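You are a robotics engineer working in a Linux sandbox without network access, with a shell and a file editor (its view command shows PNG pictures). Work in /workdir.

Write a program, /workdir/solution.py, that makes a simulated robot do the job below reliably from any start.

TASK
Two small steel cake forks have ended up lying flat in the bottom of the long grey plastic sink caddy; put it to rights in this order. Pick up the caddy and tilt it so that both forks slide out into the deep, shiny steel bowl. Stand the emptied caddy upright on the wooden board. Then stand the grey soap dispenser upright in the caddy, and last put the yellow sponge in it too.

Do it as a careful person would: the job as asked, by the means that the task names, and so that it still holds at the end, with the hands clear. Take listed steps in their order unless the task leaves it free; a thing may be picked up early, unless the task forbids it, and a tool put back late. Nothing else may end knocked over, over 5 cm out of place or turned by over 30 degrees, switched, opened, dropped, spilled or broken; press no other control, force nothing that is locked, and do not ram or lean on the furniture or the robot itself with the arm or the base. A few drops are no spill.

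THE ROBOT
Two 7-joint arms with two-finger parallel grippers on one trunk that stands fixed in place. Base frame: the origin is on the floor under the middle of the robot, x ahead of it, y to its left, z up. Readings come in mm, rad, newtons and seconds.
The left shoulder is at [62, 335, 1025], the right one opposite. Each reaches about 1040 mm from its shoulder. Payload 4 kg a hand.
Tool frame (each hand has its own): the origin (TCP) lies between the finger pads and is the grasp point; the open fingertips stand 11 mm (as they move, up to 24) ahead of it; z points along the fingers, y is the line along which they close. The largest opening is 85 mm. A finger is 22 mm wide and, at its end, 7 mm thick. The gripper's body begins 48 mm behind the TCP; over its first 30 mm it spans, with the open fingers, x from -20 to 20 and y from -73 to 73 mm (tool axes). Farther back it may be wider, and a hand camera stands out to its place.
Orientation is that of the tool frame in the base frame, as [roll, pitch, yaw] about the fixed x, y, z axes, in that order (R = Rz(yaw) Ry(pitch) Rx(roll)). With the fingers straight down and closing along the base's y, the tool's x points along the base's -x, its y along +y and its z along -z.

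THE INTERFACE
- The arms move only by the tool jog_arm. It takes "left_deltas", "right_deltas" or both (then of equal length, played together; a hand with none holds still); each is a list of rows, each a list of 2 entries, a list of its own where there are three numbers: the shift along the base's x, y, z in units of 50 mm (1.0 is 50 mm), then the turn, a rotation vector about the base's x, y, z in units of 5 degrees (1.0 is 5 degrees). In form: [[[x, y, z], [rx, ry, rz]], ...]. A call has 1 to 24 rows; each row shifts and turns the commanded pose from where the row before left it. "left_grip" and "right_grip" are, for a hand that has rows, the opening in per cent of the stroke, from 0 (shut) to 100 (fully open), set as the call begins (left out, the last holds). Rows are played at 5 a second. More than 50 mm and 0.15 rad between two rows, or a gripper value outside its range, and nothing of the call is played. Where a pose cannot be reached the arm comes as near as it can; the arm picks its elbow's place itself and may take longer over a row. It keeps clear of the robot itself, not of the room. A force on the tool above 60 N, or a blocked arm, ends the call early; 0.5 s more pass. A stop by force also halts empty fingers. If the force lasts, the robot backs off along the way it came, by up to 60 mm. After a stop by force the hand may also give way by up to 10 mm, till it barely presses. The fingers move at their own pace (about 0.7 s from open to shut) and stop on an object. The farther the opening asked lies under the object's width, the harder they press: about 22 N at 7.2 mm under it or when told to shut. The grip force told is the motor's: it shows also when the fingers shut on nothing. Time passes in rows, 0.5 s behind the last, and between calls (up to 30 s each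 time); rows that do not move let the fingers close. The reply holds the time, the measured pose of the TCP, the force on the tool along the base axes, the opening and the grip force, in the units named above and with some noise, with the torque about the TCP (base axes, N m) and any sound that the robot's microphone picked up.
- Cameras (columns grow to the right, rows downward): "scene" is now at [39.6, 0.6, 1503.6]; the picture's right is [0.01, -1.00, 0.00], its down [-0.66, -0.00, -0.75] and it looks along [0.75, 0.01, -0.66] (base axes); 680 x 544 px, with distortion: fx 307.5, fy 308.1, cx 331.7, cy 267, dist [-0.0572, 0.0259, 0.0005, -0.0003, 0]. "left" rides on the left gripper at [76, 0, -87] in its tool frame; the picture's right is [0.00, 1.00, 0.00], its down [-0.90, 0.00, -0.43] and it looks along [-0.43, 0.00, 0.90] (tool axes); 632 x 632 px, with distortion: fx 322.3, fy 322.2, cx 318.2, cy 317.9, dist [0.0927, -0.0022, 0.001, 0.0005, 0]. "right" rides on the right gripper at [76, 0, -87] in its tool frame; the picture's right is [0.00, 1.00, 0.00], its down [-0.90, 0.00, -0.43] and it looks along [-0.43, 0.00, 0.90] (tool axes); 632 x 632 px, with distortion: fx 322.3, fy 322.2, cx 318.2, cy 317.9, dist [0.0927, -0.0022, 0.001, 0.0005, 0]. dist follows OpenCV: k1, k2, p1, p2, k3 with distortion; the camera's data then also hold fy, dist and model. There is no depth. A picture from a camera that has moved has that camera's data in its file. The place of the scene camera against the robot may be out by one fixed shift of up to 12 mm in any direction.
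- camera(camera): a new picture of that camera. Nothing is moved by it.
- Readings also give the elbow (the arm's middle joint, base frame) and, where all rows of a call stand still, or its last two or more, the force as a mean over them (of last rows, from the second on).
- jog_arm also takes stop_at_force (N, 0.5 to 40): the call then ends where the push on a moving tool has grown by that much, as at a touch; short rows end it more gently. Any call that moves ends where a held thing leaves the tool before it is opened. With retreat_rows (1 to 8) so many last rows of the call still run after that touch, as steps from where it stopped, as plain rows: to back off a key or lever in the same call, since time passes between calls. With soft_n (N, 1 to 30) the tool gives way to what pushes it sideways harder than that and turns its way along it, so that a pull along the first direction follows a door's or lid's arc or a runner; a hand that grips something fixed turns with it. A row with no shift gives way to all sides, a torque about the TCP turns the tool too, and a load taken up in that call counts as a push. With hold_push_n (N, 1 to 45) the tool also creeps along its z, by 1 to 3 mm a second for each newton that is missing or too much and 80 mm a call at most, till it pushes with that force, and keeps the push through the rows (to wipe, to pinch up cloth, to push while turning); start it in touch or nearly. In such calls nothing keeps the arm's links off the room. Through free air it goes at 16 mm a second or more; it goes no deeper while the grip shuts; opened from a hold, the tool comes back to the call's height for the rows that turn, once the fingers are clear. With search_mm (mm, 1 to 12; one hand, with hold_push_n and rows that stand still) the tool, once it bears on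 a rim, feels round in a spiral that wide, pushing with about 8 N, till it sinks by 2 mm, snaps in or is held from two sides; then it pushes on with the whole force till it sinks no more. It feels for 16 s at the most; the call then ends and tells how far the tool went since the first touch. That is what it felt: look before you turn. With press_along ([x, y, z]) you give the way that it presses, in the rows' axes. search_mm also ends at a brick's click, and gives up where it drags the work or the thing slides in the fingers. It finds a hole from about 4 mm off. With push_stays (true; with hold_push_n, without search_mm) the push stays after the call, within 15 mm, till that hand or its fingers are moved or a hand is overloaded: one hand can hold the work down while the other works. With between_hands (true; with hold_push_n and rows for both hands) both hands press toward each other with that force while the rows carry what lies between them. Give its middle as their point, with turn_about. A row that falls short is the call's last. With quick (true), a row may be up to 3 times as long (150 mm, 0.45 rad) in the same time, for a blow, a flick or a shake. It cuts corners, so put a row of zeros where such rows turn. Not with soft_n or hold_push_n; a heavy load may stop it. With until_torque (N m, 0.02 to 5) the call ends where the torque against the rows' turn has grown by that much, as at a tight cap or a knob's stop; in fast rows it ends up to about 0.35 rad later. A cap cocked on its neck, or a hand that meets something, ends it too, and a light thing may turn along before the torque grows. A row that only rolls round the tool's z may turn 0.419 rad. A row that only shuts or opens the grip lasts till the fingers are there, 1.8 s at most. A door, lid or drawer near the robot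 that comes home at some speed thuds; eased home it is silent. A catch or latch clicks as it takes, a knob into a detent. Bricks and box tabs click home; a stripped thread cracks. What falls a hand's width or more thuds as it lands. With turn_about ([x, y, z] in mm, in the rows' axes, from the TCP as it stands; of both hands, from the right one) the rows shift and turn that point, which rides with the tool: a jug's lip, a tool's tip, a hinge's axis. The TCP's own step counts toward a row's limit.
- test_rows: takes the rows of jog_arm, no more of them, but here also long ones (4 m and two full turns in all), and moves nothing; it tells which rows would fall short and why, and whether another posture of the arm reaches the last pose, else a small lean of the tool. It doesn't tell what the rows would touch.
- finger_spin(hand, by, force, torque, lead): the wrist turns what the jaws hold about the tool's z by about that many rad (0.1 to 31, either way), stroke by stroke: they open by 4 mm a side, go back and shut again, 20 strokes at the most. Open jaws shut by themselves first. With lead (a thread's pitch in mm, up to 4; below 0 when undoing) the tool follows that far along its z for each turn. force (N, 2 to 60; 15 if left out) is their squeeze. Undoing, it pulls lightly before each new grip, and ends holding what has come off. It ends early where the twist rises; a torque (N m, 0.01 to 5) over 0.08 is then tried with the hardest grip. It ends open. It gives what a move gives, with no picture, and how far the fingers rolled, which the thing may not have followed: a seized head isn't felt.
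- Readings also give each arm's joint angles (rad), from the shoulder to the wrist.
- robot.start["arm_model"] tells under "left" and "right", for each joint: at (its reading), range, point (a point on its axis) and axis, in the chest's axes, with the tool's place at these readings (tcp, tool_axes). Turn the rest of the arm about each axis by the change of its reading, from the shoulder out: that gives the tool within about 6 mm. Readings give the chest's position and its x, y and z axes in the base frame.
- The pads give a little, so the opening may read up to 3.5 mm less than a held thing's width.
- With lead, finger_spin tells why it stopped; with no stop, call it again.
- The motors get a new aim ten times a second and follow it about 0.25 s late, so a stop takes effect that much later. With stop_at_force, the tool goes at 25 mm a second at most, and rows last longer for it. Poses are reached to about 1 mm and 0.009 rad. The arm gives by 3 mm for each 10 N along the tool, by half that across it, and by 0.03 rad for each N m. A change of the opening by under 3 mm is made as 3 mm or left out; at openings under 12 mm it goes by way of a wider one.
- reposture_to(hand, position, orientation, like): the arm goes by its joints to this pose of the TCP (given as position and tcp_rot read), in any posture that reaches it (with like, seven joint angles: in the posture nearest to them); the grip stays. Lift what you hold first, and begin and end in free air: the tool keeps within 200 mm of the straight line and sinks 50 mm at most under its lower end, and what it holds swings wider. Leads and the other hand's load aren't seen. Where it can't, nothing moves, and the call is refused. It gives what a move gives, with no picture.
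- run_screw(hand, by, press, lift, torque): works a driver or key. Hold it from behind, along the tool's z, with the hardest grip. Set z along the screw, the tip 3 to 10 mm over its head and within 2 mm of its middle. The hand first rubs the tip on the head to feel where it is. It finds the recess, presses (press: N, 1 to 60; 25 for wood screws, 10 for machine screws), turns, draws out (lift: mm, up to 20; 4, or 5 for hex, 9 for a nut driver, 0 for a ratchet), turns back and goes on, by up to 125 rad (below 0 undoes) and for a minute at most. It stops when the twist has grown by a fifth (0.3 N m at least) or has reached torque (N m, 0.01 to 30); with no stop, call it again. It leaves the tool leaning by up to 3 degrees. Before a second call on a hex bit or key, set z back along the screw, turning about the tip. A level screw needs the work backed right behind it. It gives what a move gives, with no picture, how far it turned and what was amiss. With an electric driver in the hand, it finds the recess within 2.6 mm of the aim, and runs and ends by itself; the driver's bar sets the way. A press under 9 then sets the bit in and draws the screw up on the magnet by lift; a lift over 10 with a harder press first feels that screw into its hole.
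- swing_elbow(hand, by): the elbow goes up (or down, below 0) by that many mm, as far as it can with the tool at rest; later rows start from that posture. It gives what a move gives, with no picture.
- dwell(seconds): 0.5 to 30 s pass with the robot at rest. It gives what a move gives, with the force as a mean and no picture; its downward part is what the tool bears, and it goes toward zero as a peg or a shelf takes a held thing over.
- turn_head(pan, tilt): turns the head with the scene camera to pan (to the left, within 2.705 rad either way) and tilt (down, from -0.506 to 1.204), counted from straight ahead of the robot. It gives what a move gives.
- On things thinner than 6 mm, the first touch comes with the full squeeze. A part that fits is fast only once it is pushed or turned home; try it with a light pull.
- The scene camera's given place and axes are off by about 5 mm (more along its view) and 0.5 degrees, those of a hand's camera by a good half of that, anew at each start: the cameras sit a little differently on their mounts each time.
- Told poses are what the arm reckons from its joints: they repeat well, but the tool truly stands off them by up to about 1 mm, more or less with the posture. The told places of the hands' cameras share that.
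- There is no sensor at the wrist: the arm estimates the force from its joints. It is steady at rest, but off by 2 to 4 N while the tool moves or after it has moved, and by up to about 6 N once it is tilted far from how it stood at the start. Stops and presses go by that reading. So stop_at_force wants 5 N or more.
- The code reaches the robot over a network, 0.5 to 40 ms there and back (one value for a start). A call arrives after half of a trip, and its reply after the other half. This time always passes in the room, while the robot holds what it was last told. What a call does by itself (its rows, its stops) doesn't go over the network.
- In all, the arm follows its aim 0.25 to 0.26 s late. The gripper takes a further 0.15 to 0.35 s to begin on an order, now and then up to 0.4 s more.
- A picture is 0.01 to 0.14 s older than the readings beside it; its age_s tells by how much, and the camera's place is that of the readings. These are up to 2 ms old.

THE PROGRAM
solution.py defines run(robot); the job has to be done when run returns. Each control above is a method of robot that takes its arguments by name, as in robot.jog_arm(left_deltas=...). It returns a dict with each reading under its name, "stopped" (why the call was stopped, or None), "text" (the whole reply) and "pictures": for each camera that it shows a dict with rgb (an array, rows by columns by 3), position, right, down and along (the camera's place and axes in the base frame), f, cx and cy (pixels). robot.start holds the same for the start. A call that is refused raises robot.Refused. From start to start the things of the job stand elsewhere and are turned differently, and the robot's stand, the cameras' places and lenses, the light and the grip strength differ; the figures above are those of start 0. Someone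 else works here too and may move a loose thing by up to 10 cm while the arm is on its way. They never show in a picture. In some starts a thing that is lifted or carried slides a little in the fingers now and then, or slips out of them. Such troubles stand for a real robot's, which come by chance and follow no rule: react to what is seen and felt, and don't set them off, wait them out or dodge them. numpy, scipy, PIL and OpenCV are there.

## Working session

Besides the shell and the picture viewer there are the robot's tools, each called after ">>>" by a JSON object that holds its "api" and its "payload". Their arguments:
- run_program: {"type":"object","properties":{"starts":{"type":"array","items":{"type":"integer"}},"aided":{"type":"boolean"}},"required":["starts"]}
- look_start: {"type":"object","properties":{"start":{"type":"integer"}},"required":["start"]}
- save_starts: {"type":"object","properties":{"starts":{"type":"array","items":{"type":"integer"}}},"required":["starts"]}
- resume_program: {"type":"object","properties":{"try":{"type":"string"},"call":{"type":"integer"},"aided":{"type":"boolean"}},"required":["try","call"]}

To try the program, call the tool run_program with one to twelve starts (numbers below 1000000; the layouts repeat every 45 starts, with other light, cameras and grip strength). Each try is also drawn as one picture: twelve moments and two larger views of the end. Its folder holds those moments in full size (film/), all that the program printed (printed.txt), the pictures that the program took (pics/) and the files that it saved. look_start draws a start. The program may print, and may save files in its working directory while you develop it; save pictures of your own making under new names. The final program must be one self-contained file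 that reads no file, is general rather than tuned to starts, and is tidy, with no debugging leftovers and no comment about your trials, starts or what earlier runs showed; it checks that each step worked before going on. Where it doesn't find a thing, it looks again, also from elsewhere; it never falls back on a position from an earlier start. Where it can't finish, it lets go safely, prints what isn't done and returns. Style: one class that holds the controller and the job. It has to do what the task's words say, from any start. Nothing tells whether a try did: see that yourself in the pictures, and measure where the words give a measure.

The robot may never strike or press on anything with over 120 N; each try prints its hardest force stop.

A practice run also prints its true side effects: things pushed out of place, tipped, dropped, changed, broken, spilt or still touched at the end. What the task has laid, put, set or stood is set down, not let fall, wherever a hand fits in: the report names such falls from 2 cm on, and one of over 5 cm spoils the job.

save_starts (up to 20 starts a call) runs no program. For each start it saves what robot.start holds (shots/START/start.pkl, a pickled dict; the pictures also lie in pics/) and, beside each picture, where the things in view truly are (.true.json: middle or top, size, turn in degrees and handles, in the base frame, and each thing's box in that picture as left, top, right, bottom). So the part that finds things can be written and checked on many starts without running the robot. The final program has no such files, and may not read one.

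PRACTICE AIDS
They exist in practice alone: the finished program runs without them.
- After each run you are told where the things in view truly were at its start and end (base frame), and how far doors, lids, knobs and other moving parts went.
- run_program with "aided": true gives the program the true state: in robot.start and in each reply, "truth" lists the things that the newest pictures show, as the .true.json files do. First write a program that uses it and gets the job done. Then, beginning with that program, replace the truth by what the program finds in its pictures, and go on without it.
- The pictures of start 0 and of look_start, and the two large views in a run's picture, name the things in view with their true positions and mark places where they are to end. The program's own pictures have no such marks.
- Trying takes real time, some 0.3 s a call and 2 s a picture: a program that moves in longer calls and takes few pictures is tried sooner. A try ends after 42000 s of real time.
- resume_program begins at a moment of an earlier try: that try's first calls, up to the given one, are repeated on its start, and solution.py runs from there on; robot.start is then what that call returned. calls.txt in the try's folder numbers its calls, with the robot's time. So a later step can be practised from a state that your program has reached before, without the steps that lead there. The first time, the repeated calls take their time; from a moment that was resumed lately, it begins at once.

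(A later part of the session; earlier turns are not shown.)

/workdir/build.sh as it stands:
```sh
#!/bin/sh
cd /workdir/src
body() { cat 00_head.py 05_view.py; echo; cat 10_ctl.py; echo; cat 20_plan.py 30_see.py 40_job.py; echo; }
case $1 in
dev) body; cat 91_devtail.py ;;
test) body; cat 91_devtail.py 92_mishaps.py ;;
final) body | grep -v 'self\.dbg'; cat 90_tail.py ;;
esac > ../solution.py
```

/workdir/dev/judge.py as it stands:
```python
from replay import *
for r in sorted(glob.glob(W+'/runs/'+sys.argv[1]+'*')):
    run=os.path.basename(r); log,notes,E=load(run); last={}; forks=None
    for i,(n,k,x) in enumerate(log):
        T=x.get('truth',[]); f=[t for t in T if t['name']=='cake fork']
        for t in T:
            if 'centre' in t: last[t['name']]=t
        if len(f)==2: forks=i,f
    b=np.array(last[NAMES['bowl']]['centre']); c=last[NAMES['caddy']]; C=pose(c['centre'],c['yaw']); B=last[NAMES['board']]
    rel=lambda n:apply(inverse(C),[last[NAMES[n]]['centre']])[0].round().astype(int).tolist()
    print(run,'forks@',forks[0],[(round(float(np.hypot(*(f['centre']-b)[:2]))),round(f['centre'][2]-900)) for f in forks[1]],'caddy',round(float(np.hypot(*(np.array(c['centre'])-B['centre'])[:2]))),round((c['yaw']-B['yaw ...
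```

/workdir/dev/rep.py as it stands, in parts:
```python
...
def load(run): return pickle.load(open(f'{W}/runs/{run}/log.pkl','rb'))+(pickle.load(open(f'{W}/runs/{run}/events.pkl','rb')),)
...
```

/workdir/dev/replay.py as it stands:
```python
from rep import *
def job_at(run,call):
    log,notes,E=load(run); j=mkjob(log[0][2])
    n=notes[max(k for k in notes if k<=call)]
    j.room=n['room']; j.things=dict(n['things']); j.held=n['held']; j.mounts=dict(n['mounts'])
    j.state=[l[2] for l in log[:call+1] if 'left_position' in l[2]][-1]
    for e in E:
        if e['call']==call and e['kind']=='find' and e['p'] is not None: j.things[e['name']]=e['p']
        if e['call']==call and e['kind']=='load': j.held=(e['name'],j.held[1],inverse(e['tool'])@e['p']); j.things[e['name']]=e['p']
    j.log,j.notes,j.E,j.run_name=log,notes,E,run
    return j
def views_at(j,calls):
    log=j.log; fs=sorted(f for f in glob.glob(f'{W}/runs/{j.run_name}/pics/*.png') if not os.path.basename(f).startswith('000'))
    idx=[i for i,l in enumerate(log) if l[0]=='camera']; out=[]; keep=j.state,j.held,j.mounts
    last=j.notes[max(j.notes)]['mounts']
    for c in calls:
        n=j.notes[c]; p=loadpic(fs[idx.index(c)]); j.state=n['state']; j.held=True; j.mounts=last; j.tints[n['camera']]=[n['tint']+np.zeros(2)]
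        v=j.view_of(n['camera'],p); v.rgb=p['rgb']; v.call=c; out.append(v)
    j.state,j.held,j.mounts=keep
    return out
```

>>> {"api": "run_program", "payload": {"starts": [156,157,158,159,160,161,162], "aided": true}}

```text
start 156: the program ran to its end; ended at 304 s after 165 calls; force stops 0; side effects: none; picture: runs/026_start156/film.png
truly, at the start (base frame, mm): sink caddy middle [905.0, -4.0, 927.0], turned 128.0 degrees; small steel mixing bowl middle [656.0, 133.0, 956.0], turned 22.0 degrees; cake fork middle [916.0, 5.0, 907.0], turned 128.0 degrees; sandwich board middle [583.0, -222.0, 906.0], turned -33.0 degrees; washing-up liquid dispenser middle [866.0, 415.0, 963.0], turned -85.0 degrees; sink caddy top [905.0, -4.0, 906.0], turned 128.0 degrees; dish sponge middle [827.0, -191.0, 915.0]
truly, at the end (base frame, mm): sink caddy middle [579.0, -221.0, 939.0], turned 147.0 degrees; small steel mixing bowl middle [656.0, 133.0, 956.0], turned 21.0 degrees; cake fork middle [668.0, 121.0, 957.0], turned 119.0 degrees; cake fork middle [644.0, 152.0, 954.0], turned -98.0 degrees; sandwich board middle [583.0, -222.0, 906.0], turned -33.0 degrees; washing-up liquid dispenser middle [531.0, -191.0, 980.0], turned -137.0 degrees; sink caddy top [579.0, -221.0, 918.0], turned 147.0 degrees; dish sponge middle [602.0, -239.0, 933.0]; soap pump middle [521.0, -180.0, 1072.0], slid to -0.0 (shut 0.0, open 14.0); blue dish cloth middle [252.0, 560.0, 916.0], its own corners [[170.0, 519.0, 901.0], [274.0, 482.0, 902.0], [371.0, 554.0, 901.0], [201.0, 667.0, 924.0]], 51% lying open; water glass middle [580.0, -452.0, 963.0], turned -20.0 degrees; black patterned coffee cup middle [378.0, -641.0, 931.0], turned -26.0 degrees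; tap spout middle [674.0, 533.0, 1117.0], turned to 0.0 degrees (shut -35.0, open 50.0); glass water jug middle [573.0, -579.0, 1008.0], turned -155.0 degrees; black patterned coffee saucer middle [370.0, -638.0, 908.0], turned -45.0 degrees
truly, parts that move: tap spout turns from -35 (shut) to 50 (open) degrees: 0 at the start, 0 to 0 on the way, 0 at the end; kitchen tap lever turns from 0 (shut) to 48 (open) degrees: -0 at the start, -0 to -0 on the way, -0 at the end; soap pump slides from 0 (shut) to 14 (open) mm: -0 at the start, -0 to -0 on the way, -0 at the end; corner drawer slides from 0 (shut) to 379 (open) mm: 0 at the start, 0 to 0 on the way, 0 at the end; glass wall cupboard door turns from 0 (shut) to 92 (open) degrees: 0 at the start, 0 to 0 on the way, 0 at the end; corner wall cupboard door turns from 0 (shut) to 92 (open) degrees: 0 at the start, 0 to 0 on the way, 0 at the end; shutter strap grip slides from 0 (shut) to 360 (open) mm: 0 at the start, 0 to 0 on the way, 0 at the end

start 157: the program ran to its end; ended at 253 s after 150 calls; force stops 0; side effects: none; picture: runs/026_start157/film.png
truly, at the start (base frame, mm): sink caddy middle [545.0, -658.0, 927.0], turned 88.0 degrees; small steel mixing bowl middle [448.0, -331.0, 956.0], turned 94.0 degrees; cake fork middle [559.0, -659.0, 907.0], turned 88.0 degrees; sandwich board middle [148.0, -631.0, 906.0], turned 111.0 degrees; washing-up liquid dispenser middle [829.0, -342.0, 962.0], turned 144.0 degrees; dish sponge middle [350.0, -720.0, 915.0]; hob spark button middle [455.0, 375.0, 964.0], slid to -0.0 (shut 0.0, open 3.0); front left hob knob middle [535.0, 375.0, 970.0], turned to 0.0 degrees (shut 0.0, open 160.0); blue dish cloth middle [474.0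, 217.0, 916.0], its own corners [[387.0, 247.0, 901.0], [435.0, 147.0, 902.0], [554.0, 129.0, 901.0], [514.0, 329.0, 924.0]], 51% lying open; steel soup pot lid middle [555.0, 555.0, 1089.0], turned -90.0 degrees; back left hob knob middle [620.0, 375.0, 970.0], turned to 0.0 degrees (shut 0.0, open 160.0); steel soup pot middle [555.0, 555.0, 1027.0], turned -90.0 degrees; front right hob knob middle [705.0, 375.0, 970.0], turned to 0.0 degrees (shut 0.0, open 160.0); hob drawer middle [576.0, 379.0, 764.0], slid to 0.0 (shut 0.0, open 379.0)
truly, at the end (base frame, mm): sink caddy middle [156.0, -629.0, 939.0], turned -26.0 degrees; small steel mixing bowl middle [448.0, -331.0, 956.0], turned 94.0 degrees; cake fork middle [463.0, -321.0, 953.0], turned -116.0 degrees; cake fork middle [439.0, -358.0, 958.0], turned 109.0 degrees; sandwich board middle [148.0, -631.0, 906.0], turned 111.0 degrees; washing-up liquid dispenser middle [108.0, -603.0, 980.0], turned -39.0 degrees; sink caddy top [156.0, -629.0, 918.0], turned -26.0 degrees; dish sponge middle [183.0, -637.0, 933.0]; hob spark button middle [455.0, 375.0, 964.0], slid to -0.0 (shut 0.0, open 3.0); steel soup pot lid middle [555.0, 555.0, 1089.0], turned -90.0 degrees; front left hob knob middle [535.0, 375.0, 970.0], turned to 0.0 degrees (shut 0.0, open 160.0); steel soup pot middle [555.0, 555.0, 1027.0], turned -90.0 degrees; soap pump middle [98.0, -615.0, 1072.0], slid to -0.0 (shut 0.0, open 14.0); back left hob knob middle [620.0, 375.0, 970.0], turned to 0.0 degrees (shut 0.0, open 160.0); blue dish cloth middle [474.0, 217.0, 916.0], its own corners [[387.0, 247.0, 901.0], [435.0, 147.0, 902.0], [554.0, 129.0, 901.0], [514.0, 329.0, 924.0]], 51% lying open; front right hob knob middle [705.0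, 375.0, 970.0], turned to 0.0 degrees (shut 0.0, open 160.0)
truly, parts that move: hob spark button slides from 0 (shut) to 3 (open) mm: -0 at the start, -0 to -0 on the way, -0 at the end; front left hob knob turns from 0 (shut) to 160 (open) degrees: 0 at the start, 0 to 0 on the way, 0 at the end; back left hob knob turns from 0 (shut) to 160 (open) degrees: 0 at the start, 0 to 0 on the way, 0 at the end; front right hob knob turns from 0 (shut) to 160 (open) degrees: 0 at the start, 0 to 0 on the way, 0 at the end; hob drawer slides from 0 (shut) to 379 (open) mm: 0 at the start, 0 to 0 on the way, 0 at the end; tap spout turns from -35 (shut) to 50 (open) degrees: 0 at the start, 0 to 0 on the way, 0 at the end; soap pump slides from 0 (shut) to 14 (open) mm: -0 at the start, -0 to -0 on the way, -0 at the end; kitchen tap lever turns from 0 (shut) to 48 (open) degrees: -0 at the start, -0 to -0 on the way, -0 at the end

start 158: the program ran to its end; ended at 309 s after 170 calls; force stops 0; side effects: none; picture: runs/026_start158/film.png
truly, at the start (base frame, mm): sink caddy middle [841.0, -46.0, 927.0], turned -132.0 degrees; small steel mixing bowl middle [646.0, 135.0, 956.0], turned 151.0 degrees; cake fork middle [851.0, -55.0, 907.0], turned -132.0 degrees; sandwich board middle [602.0, -202.0, 906.0], turned 45.0 degrees; washing-up liquid dispenser middle [849.0, 334.0, 962.0], turned -178.0 degrees; sink caddy top [841.0, -46.0, 906.0], turned -132.0 degrees; dish sponge middle [827.0, -191.0, 915.0]
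truly, at the end (base frame, mm): sink caddy middle [595.0, -206.0, 939.0], turned -135.0 degrees; small steel mixing bowl middle [646.0, 135.0, 956.0], turned 151.0 degrees; cake fork middle [688.0, 157.0, 965.0], turned -174.0 degrees; cake fork middle [630.0, 181.0, 967.0], turned -69.0 degrees; sandwich board middle [602.0, -202.0, 906.0], turned 45.0 degrees; washing-up liquid dispenser middle [635.0, -168.0, 980.0], turned 163.0 degrees; sink caddy top [595.0, -206.0, 918.0], turned -135.0 degrees; dish sponge middle [567.0, -230.0, 933.0]; blue dish cloth middle [252.0, 559.0, 916.0], its own corners [[170.0, 519.0, 901.0], [274.0, 482.0, 902.0], [372.0, 554.0, 901.0], [201.0, 667.0, 924.0]], 51% lying open; water glass middle [580.0, -453.0, 963.0], turned -20.0 degrees; black patterned coffee cup middle [377.0, -641.0, 931.0], turned -26.0 degrees; tap spout middle [675.0, 533.0, 1117.0], turned to 0.0 degrees (shut -35.0, open 50.0); soap pump middle [639.0, -153.0, 1072.0], slid to -0.0 (shut 0.0, open 14.0); glass water jug middle [572.0, -580.0, 1008.0], turned -155.0 degrees; black patterned coffee saucer middle [370.0, -638.0, 908.0], turned -45.0 degrees
truly, parts that move: tap spout turns from -35 (shut) to 50 (open) degrees: 0 at the start, 0 to 0 on the way, 0 at the end; soap pump slides from 0 (shut) to 14 (open) mm: -0 at the start, -0 to -0 on the way, -0 at the end; kitchen tap lever turns from 0 (shut) to 48 (open) degrees: -0 at the start, -0 to -0 on the way, -0 at the end; corner drawer slides from 0 (shut) to 379 (open) mm: 0 at the start, 0 to 0 on the way, 0 at the end

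start 159: the program ran to its end; ended at 241 s after 146 calls; force stops 0; side effects: none; picture: runs/026_start159/film.png
truly, at the start (base frame, mm): sink caddy middle [537.0, -591.0, 927.0], turned 131.0 degrees; small steel mixing bowl middle [467.0, -328.0, 956.0], turned 169.0 degrees; cake fork middle [526.0, -600.0, 907.0], turned 131.0 degrees; cake fork middle [548.0, -582.0, 907.0], turned 131.0 degrees; sandwich board middle [200.0, -577.0, 906.0], turned -172.0 degrees; washing-up liquid dispenser middle [916.0, -378.0, 962.0], turned -77.0 degrees; sink caddy top [537.0, -591.0, 906.0], turned 131.0 degrees; dish sponge middle [400.0, -720.0, 915.0]; hob spark button middle [505.0, 375.0, 964.0], slid to -0.0 (shut 0.0, open 3.0); front left hob knob middle [585.0, 375.0, 970.0], turned to 0.0 degrees (shut 0.0, open 160.0); blue dish cloth middle [524.0, 217.0, 916.0], its own corners [[437.0, 247.0, 901.0], [485.0, 147.0, 902.0], [604.0, 129.0, 901.0], [564.0, 329.0, 924.0]], 51% lying open; steel soup pot lid middle [605.0, 555.0, 1089.0], turned -90.0 degrees; back left hob knob middle [670.0, 375.0, 970.0], turned to 0.0 degrees (shut 0.0, open 160.0); steel soup pot middle [605.0, 555.0, 1027.0], turned -90.0 degrees; front right hob knob middle [755.0, 375.0, 970.0], turned to 0.0 degrees (shut 0.0, open 160.0); hob drawer middle [626.0, 379.0, 764.0], slid to 0.0 (shut 0.0, open 379.0)
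truly, at the end (base frame, mm): sink caddy middle [207.0, -574.0, 939.0], turned 7.0 degrees; small steel mixing bowl middle [467.0, -328.0, 956.0], turned 169.0 degrees; cake fork middle [430.0, -340.0, 964.0], turned 44.0 degrees; cake fork middle [478.0, -360.0, 960.0], turned 130.0 degrees; sandwich board middle [200.0, -577.0, 906.0], turned -172.0 degrees; washing-up liquid dispenser middle [152.0, -581.0, 980.0], turned 157.0 degrees; sink caddy top [207.0, -574.0, 918.0], turned 7.0 degrees; dish sponge middle [234.0, -568.0, 933.0]; soap pump middle [158.0, -567.0, 1072.0], slid to -0.0 (shut 0.0, open 14.0); hob spark button middle [505.0, 375.0, 964.0], slid to -0.0 (shut 0.0, open 3.0); front left hob knob middle [585.0, 375.0, 970.0], turned to 0.0 degrees (shut 0.0, open 160.0); steel soup pot lid middle [605.0, 555.0, 1089.0], turned -90.0 degrees; steel soup pot middle [605.0, 555.0, 1027.0], turned -90.0 degrees; blue dish cloth middle [524.0, 217.0, 916.0], its own corners [[437.0, 247.0, 901.0], [485.0, 147.0, 902.0], [604.0, 129.0, 901.0], [564.0, 329.0, 924.0]], 51% lying open; back left hob knob middle [670.0, 375.0, 970.0], turned to 0.0 degrees (shut 0.0, open 160.0)
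truly, parts that move: hob spark button slides from 0 (shut) to 3 (open) mm: -0 at the start, -0 to -0 on the way, -0 at the end; front left hob knob turns from 0 (shut) to 160 (open) degrees: 0 at the start, 0 to 0 on the way, 0 at the end; back left hob knob turns from 0 (shut) to 160 (open) degrees: 0 at the start, 0 to 0 on the way, 0 at the end; front right hob knob turns from 0 (shut) to 160 (open) degrees: 0 at the start, 0 to 0 on the way, 0 at the end; hob drawer slides from 0 (shut) to 379 (open) mm: 0 at the start, 0 to 0 on the way, 0 at the end; tap spout turns from -35 (shut) to 50 (open) degrees: 0 at the start, 0 to 0 on the way, 0 at the end; soap pump slides from 0 (shut) to 14 (open) mm: -0 at the start, -0 to -0 on the way, -0 at the end; kitchen tap lever turns from 0 (shut) to 48 (open) degrees: -0 at the start, -0 to -0 on the way, -0 at the end

start 160: the program ran to its end; ended at 231 s after 144 calls; force stops 0; side effects: none; picture: runs/026_start160/film.png
truly, at the start (base frame, mm): sink caddy middle [532.0, -506.0, 927.0], turned -12.0 degrees; small steel mixing bowl middle [477.0, -337.0, 956.0], turned 172.0 degrees; cake fork middle [535.0, -492.0, 907.0], turned -12.0 degrees; cake fork middle [529.0, -520.0, 907.0], turned -12.0 degrees; sandwich board middle [245.0, -626.0, 906.0], turned 165.0 degrees; washing-up liquid dispenser middle [663.0, -354.0, 962.0], turned -162.0 degrees; sink caddy top [532.0, -506.0, 906.0], turned -12.0 degrees; dish sponge middle [400.0, -720.0, 915.0]; hob spark button middle [505.0, 375.0, 964.0], slid to -0.0 (shut 0.0, open 3.0); front left hob knob middle [585.0, 375.0, 970.0], turned to 0.0 degrees (shut 0.0, open 160.0); blue dish cloth middle [524.0, 217.0, 916.0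], its own corners [[437.0, 247.0, 901.0], [485.0, 147.0, 902.0], [604.0, 129.0, 901.0], [564.0, 329.0, 924.0]], 51% lying open; steel soup pot lid middle [605.0, 555.0, 1089.0], turned -90.0 degrees; back left hob knob middle [670.0, 375.0, 970.0], turned to 0.0 degrees (shut 0.0, open 160.0); steel soup pot middle [605.0, 555.0, 1027.0], turned -90.0 degrees; hob drawer middle [626.0, 379.0, 764.0], slid to 0.0 (shut 0.0, open 379.0)
truly, at the end (base frame, mm): sink caddy middle [244.0, -624.0, 939.0], turned -16.0 degrees; small steel mixing bowl middle [477.0, -337.0, 956.0], turned 172.0 degrees; cake fork middle [434.0, -325.0, 966.0], turned 130.0 degrees; cake fork middle [454.0, -294.0, 968.0], turned 137.0 degrees; sandwich board middle [245.0, -626.0, 906.0], turned 165.0 degrees; washing-up liquid dispenser middle [190.0, -609.0, 980.0], turned -178.0 degrees; sink caddy top [244.0, -624.0, 918.0], turned -16.0 degrees; dish sponge middle [269.0, -630.0, 933.0]; soap pump middle [190.0, -594.0, 1072.0], slid to -0.0 (shut 0.0, open 14.0); hob spark button middle [505.0, 375.0, 964.0], slid to -0.0 (shut 0.0, open 3.0); front left hob knob middle [585.0, 375.0, 970.0], turned to 0.0 degrees (shut 0.0, open 160.0); steel soup pot lid middle [605.0, 555.0, 1089.0], turned -90.0 degrees; steel soup pot middle [605.0, 555.0, 1027.0], turned -90.0 degrees; blue dish cloth middle [524.0, 217.0, 916.0], its own corners [[437.0, 247.0, 901.0], [485.0, 147.0, 902.0], [604.0, 129.0, 901.0], [564.0, 329.0, 924.0]], 51% lying open; back left hob knob middle [670.0, 375.0, 970.0], turned to 0.0 degrees (shut 0.0, open 160.0)
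truly, parts that move: hob spark button slides from 0 (shut) to 3 (open) mm: -0 at the start, -0 to -0 on the way, -0 at the end; front left hob knob turns from 0 (shut) to 160 (open) degrees: 0 at the start, 0 to 0 on the way, 0 at the end; back left hob knob turns from 0 (shut) to 160 (open) degrees: 0 at the start, 0 to 0 on the way, 0 at the end; hob drawer slides from 0 (shut) to 379 (open) mm: 0 at the start, 0 to 0 on the way, 0 at the end; soap pump slides from 0 (shut) to 14 (open) mm: -0 at the start, -0 to -0 on the way, -0 at the end; tap spout turns from -35 (shut) to 50 (open) degrees: 0 at the start, 0 to 0 on the way, 0 at the end; corner drawer slides from 0 (shut) to 379 (open) mm: 0 at the start, 0 to 0 on the way, 0 at the end; kitchen tap lever turns from 0 (shut) to 48 (open) degrees: -0 at the start, -0 to -0 on the way, -0 at the end

start 161: the program ran to its end; ended at 280 s after 157 calls; force stops 0; side effects: none; picture: runs/026_start161/film.png
truly, at the start (base frame, mm): sink caddy middle [785.0, -58.0, 927.0], turned -129.0 degrees; small steel mixing bowl middle [682.0, 73.0, 956.0], turned 155.0 degrees; cake fork middle [796.0, -67.0, 907.0], turned -129.0 degrees; sandwich board middle [563.0, -287.0, 906.0], turned -135.0 degrees; washing-up liquid dispenser middle [936.0, 413.0, 962.0], turned -48.0 degrees; sink caddy top [785.0, -58.0, 906.0], turned -129.0 degrees; dish sponge middle [827.0, -191.0, 915.0]
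truly, at the end (base frame, mm): sink caddy middle [563.0, -286.0, 939.0], turned -135.0 degrees; small steel mixing bowl middle [682.0, 73.0, 956.0], turned 155.0 degrees; cake fork middle [683.0, 95.0, 955.0], turned -120.0 degrees; sandwich board middle [563.0, -287.0, 906.0], turned -135.0 degrees; washing-up liquid dispenser middle [523.0, -328.0, 980.0], turned -123.0 degrees; sink caddy top [563.0, -286.0, 918.0], turned -135.0 degrees; dish sponge middle [582.0, -266.0, 933.0]; soap pump middle [510.0, -320.0, 1072.0], slid to -0.0 (shut 0.0, open 14.0); blue dish cloth middle [252.0, 559.0, 916.0], its own corners [[170.0, 519.0, 901.0], [274.0, 482.0, 902.0], [372.0, 554.0, 901.0], [201.0, 667.0, 924.0]], 51% lying open; water glass middle [580.0, -453.0, 963.0], turned -20.0 degrees; black patterned coffee cup middle [377.0, -641.0, 931.0], turned -26.0 degrees; tap spout middle [675.0, 533.0, 1117.0], turned to 0.0 degrees (shut -35.0, open 50.0); glass water jug middle [572.0, -580.0, 1008.0], turned -155.0 degrees; black patterned coffee saucer middle [370.0, -638.0, 908.0], turned -45.0 degrees
truly, parts that move: tap spout turns from -35 (shut) to 50 (open) degrees: 0 at the start, 0 to 0 on the way, 0 at the end; kitchen tap lever turns from 0 (shut) to 48 (open) degrees: -0 at the start, -0 to -0 on the way, -0 at the end; soap pump slides from 0 (shut) to 14 (open) mm: -0 at the start, -0 to -0 on the way, -0 at the end; corner drawer slides from 0 (shut) to 379 (open) mm: 0 at the start, 0 to 0 on the way, 0 at the end

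start 162: the program ran to its end; ended at 277 s after 158 calls; force stops 0; side effects: none; picture: runs/026_start162/film.png
truly, at the start (base frame, mm): sink caddy middle [837.0, -70.0, 927.0], turned 137.0 degrees; small steel mixing bowl middle [635.0, 95.0, 956.0], turned 121.0 degrees; cake fork middle [827.0, -80.0, 907.0], turned 137.0 degrees; cake fork middle [846.0, -60.0, 907.0], turned 137.0 degrees; sandwich board middle [663.0, -245.0, 906.0], turned 74.0 degrees; washing-up liquid dispenser middle [731.0, 201.0, 962.0], turned 130.0 degrees; sink caddy top [837.0, -70.0, 906.0], turned 137.0 degrees; dish sponge middle [827.0, -191.0, 915.0]
truly, at the end (base frame, mm): sink caddy middle [660.0, -242.0, 939.0], turned 74.0 degrees; small steel mixing bowl middle [635.0, 95.0, 956.0], turned 121.0 degrees; cake fork middle [605.0, 59.0, 967.0], turned 34.0 degrees; cake fork middle [625.0, 78.0, 953.0], turned 81.0 degrees; sandwich board middle [663.0, -245.0, 906.0], turned 74.0 degrees; washing-up liquid dispenser middle [642.0, -295.0, 980.0], turned 114.0 degrees; sink caddy top [660.0, -242.0, 918.0], turned 74.0 degrees; dish sponge middle [669.0, -206.0, 933.0]; blue dish cloth middle [252.0, 559.0, 916.0], its own corners [[170.0, 519.0, 901.0], [274.0, 482.0, 902.0], [372.0, 554.0, 901.0], [201.0, 667.0, 924.0]], 51% lying open; soap pump middle [656.0, -289.0, 1072.0], slid to -0.0 (shut 0.0, open 14.0); water glass middle [580.0, -453.0, 963.0], turned -20.0 degrees; black patterned coffee cup middle [377.0, -641.0, 931.0], turned -26.0 degrees; tap spout middle [675.0, 533.0, 1117.0], turned to 0.0 degrees (shut -35.0, open 50.0); glass water jug middle [572.0, -580.0, 1008.0], turned -155.0 degrees; black patterned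 coffee saucer middle [370.0, -638.0, 908.0], turned -45.0 degrees
truly, parts that move: soap pump slides from 0 (shut) to 14 (open) mm: -0 at the start, -0 to -0 on the way, -0 at the end; tap spout turns from -35 (shut) to 50 (open) degrees: 0 at the start, 0 to 0 on the way, 0 at the end; kitchen tap lever turns from 0 (shut) to 48 (open) degrees: -0 at the start, -0 to -0 on the way, -0 at the end; corner drawer slides from 0 (shut) to 379 (open) mm: 0 at the start, 0 to 0 on the way, 0 at the end
```

```bash
cd /workdir/dev; export OMP_NUM_THREADS=1; python3 judge.py 026; python3 - <<'E'
from replay import *
for r in sorted(glob.glob(W+'/runs/026*')):
    log,notes,E=load(os.path.basename(r)); print([int(e['n']) for e in E if e['kind']=='bowl'],[int(e['n']) for e in E if e['kind']=='forks'],end='; ')
E
cd /workdir; ./build.sh final; python3 -c "import solution"; grep -c "dbg\|pickle\|open(" solution.py; awk 'length>120' solution.py | wc -l; md5sum solution.py; cp solution.py /tmp/final_027.py
```

```text
026_start156 forks@ 165 [(17, 57), (22, 54)] caddy 4 0 0 disp [57, 1, 41] 0 sponge [-29, 3, -6]
026_start157 forks@ 150 [(18, 53), (28, 58)] caddy 8 43 0 disp [-55, 2, 41] 0 sponge [28, 5, -6]
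026_start158 forks@ 170 [(47, 65), (49, 67)] caddy 8 0 0 disp [-55, 1, 41] 0 sponge [37, -3, -6]
026_start159 forks@ 146 [(39, 64), (34, 60)] caddy 8 -1 0 disp [-55, 0, 41] 0 sponge [28, 3, -6]
026_start160 forks@ 144 [(45, 66), (49, 68)] caddy 2 -1 0 disp [-56, 0, 41] 0 sponge [26, 1, -6]
026_start161 forks@ 89 [(22, 55), (20, 54)] caddy 1 0 0 disp [58, 1, 41] 0 sponge [-28, -1, -6]
026_start162 forks@ 158 [(47, 67), (20, 53)] caddy 4 0 0 disp [-56, 3, 41] 0 sponge [37, 1, -6]
[170] [2174, 73, 0]; [161] [0, 0, 0]; [218] [0, 0, 0]; [101] [2127, 6, 0]; [85] [2156, 1, 0]; [138] [1694, 0, 0]; [96] [0, 0, 0]; 0
0
fd2ef9475d7b6e13cbb8307a15beac75  solution.py
```

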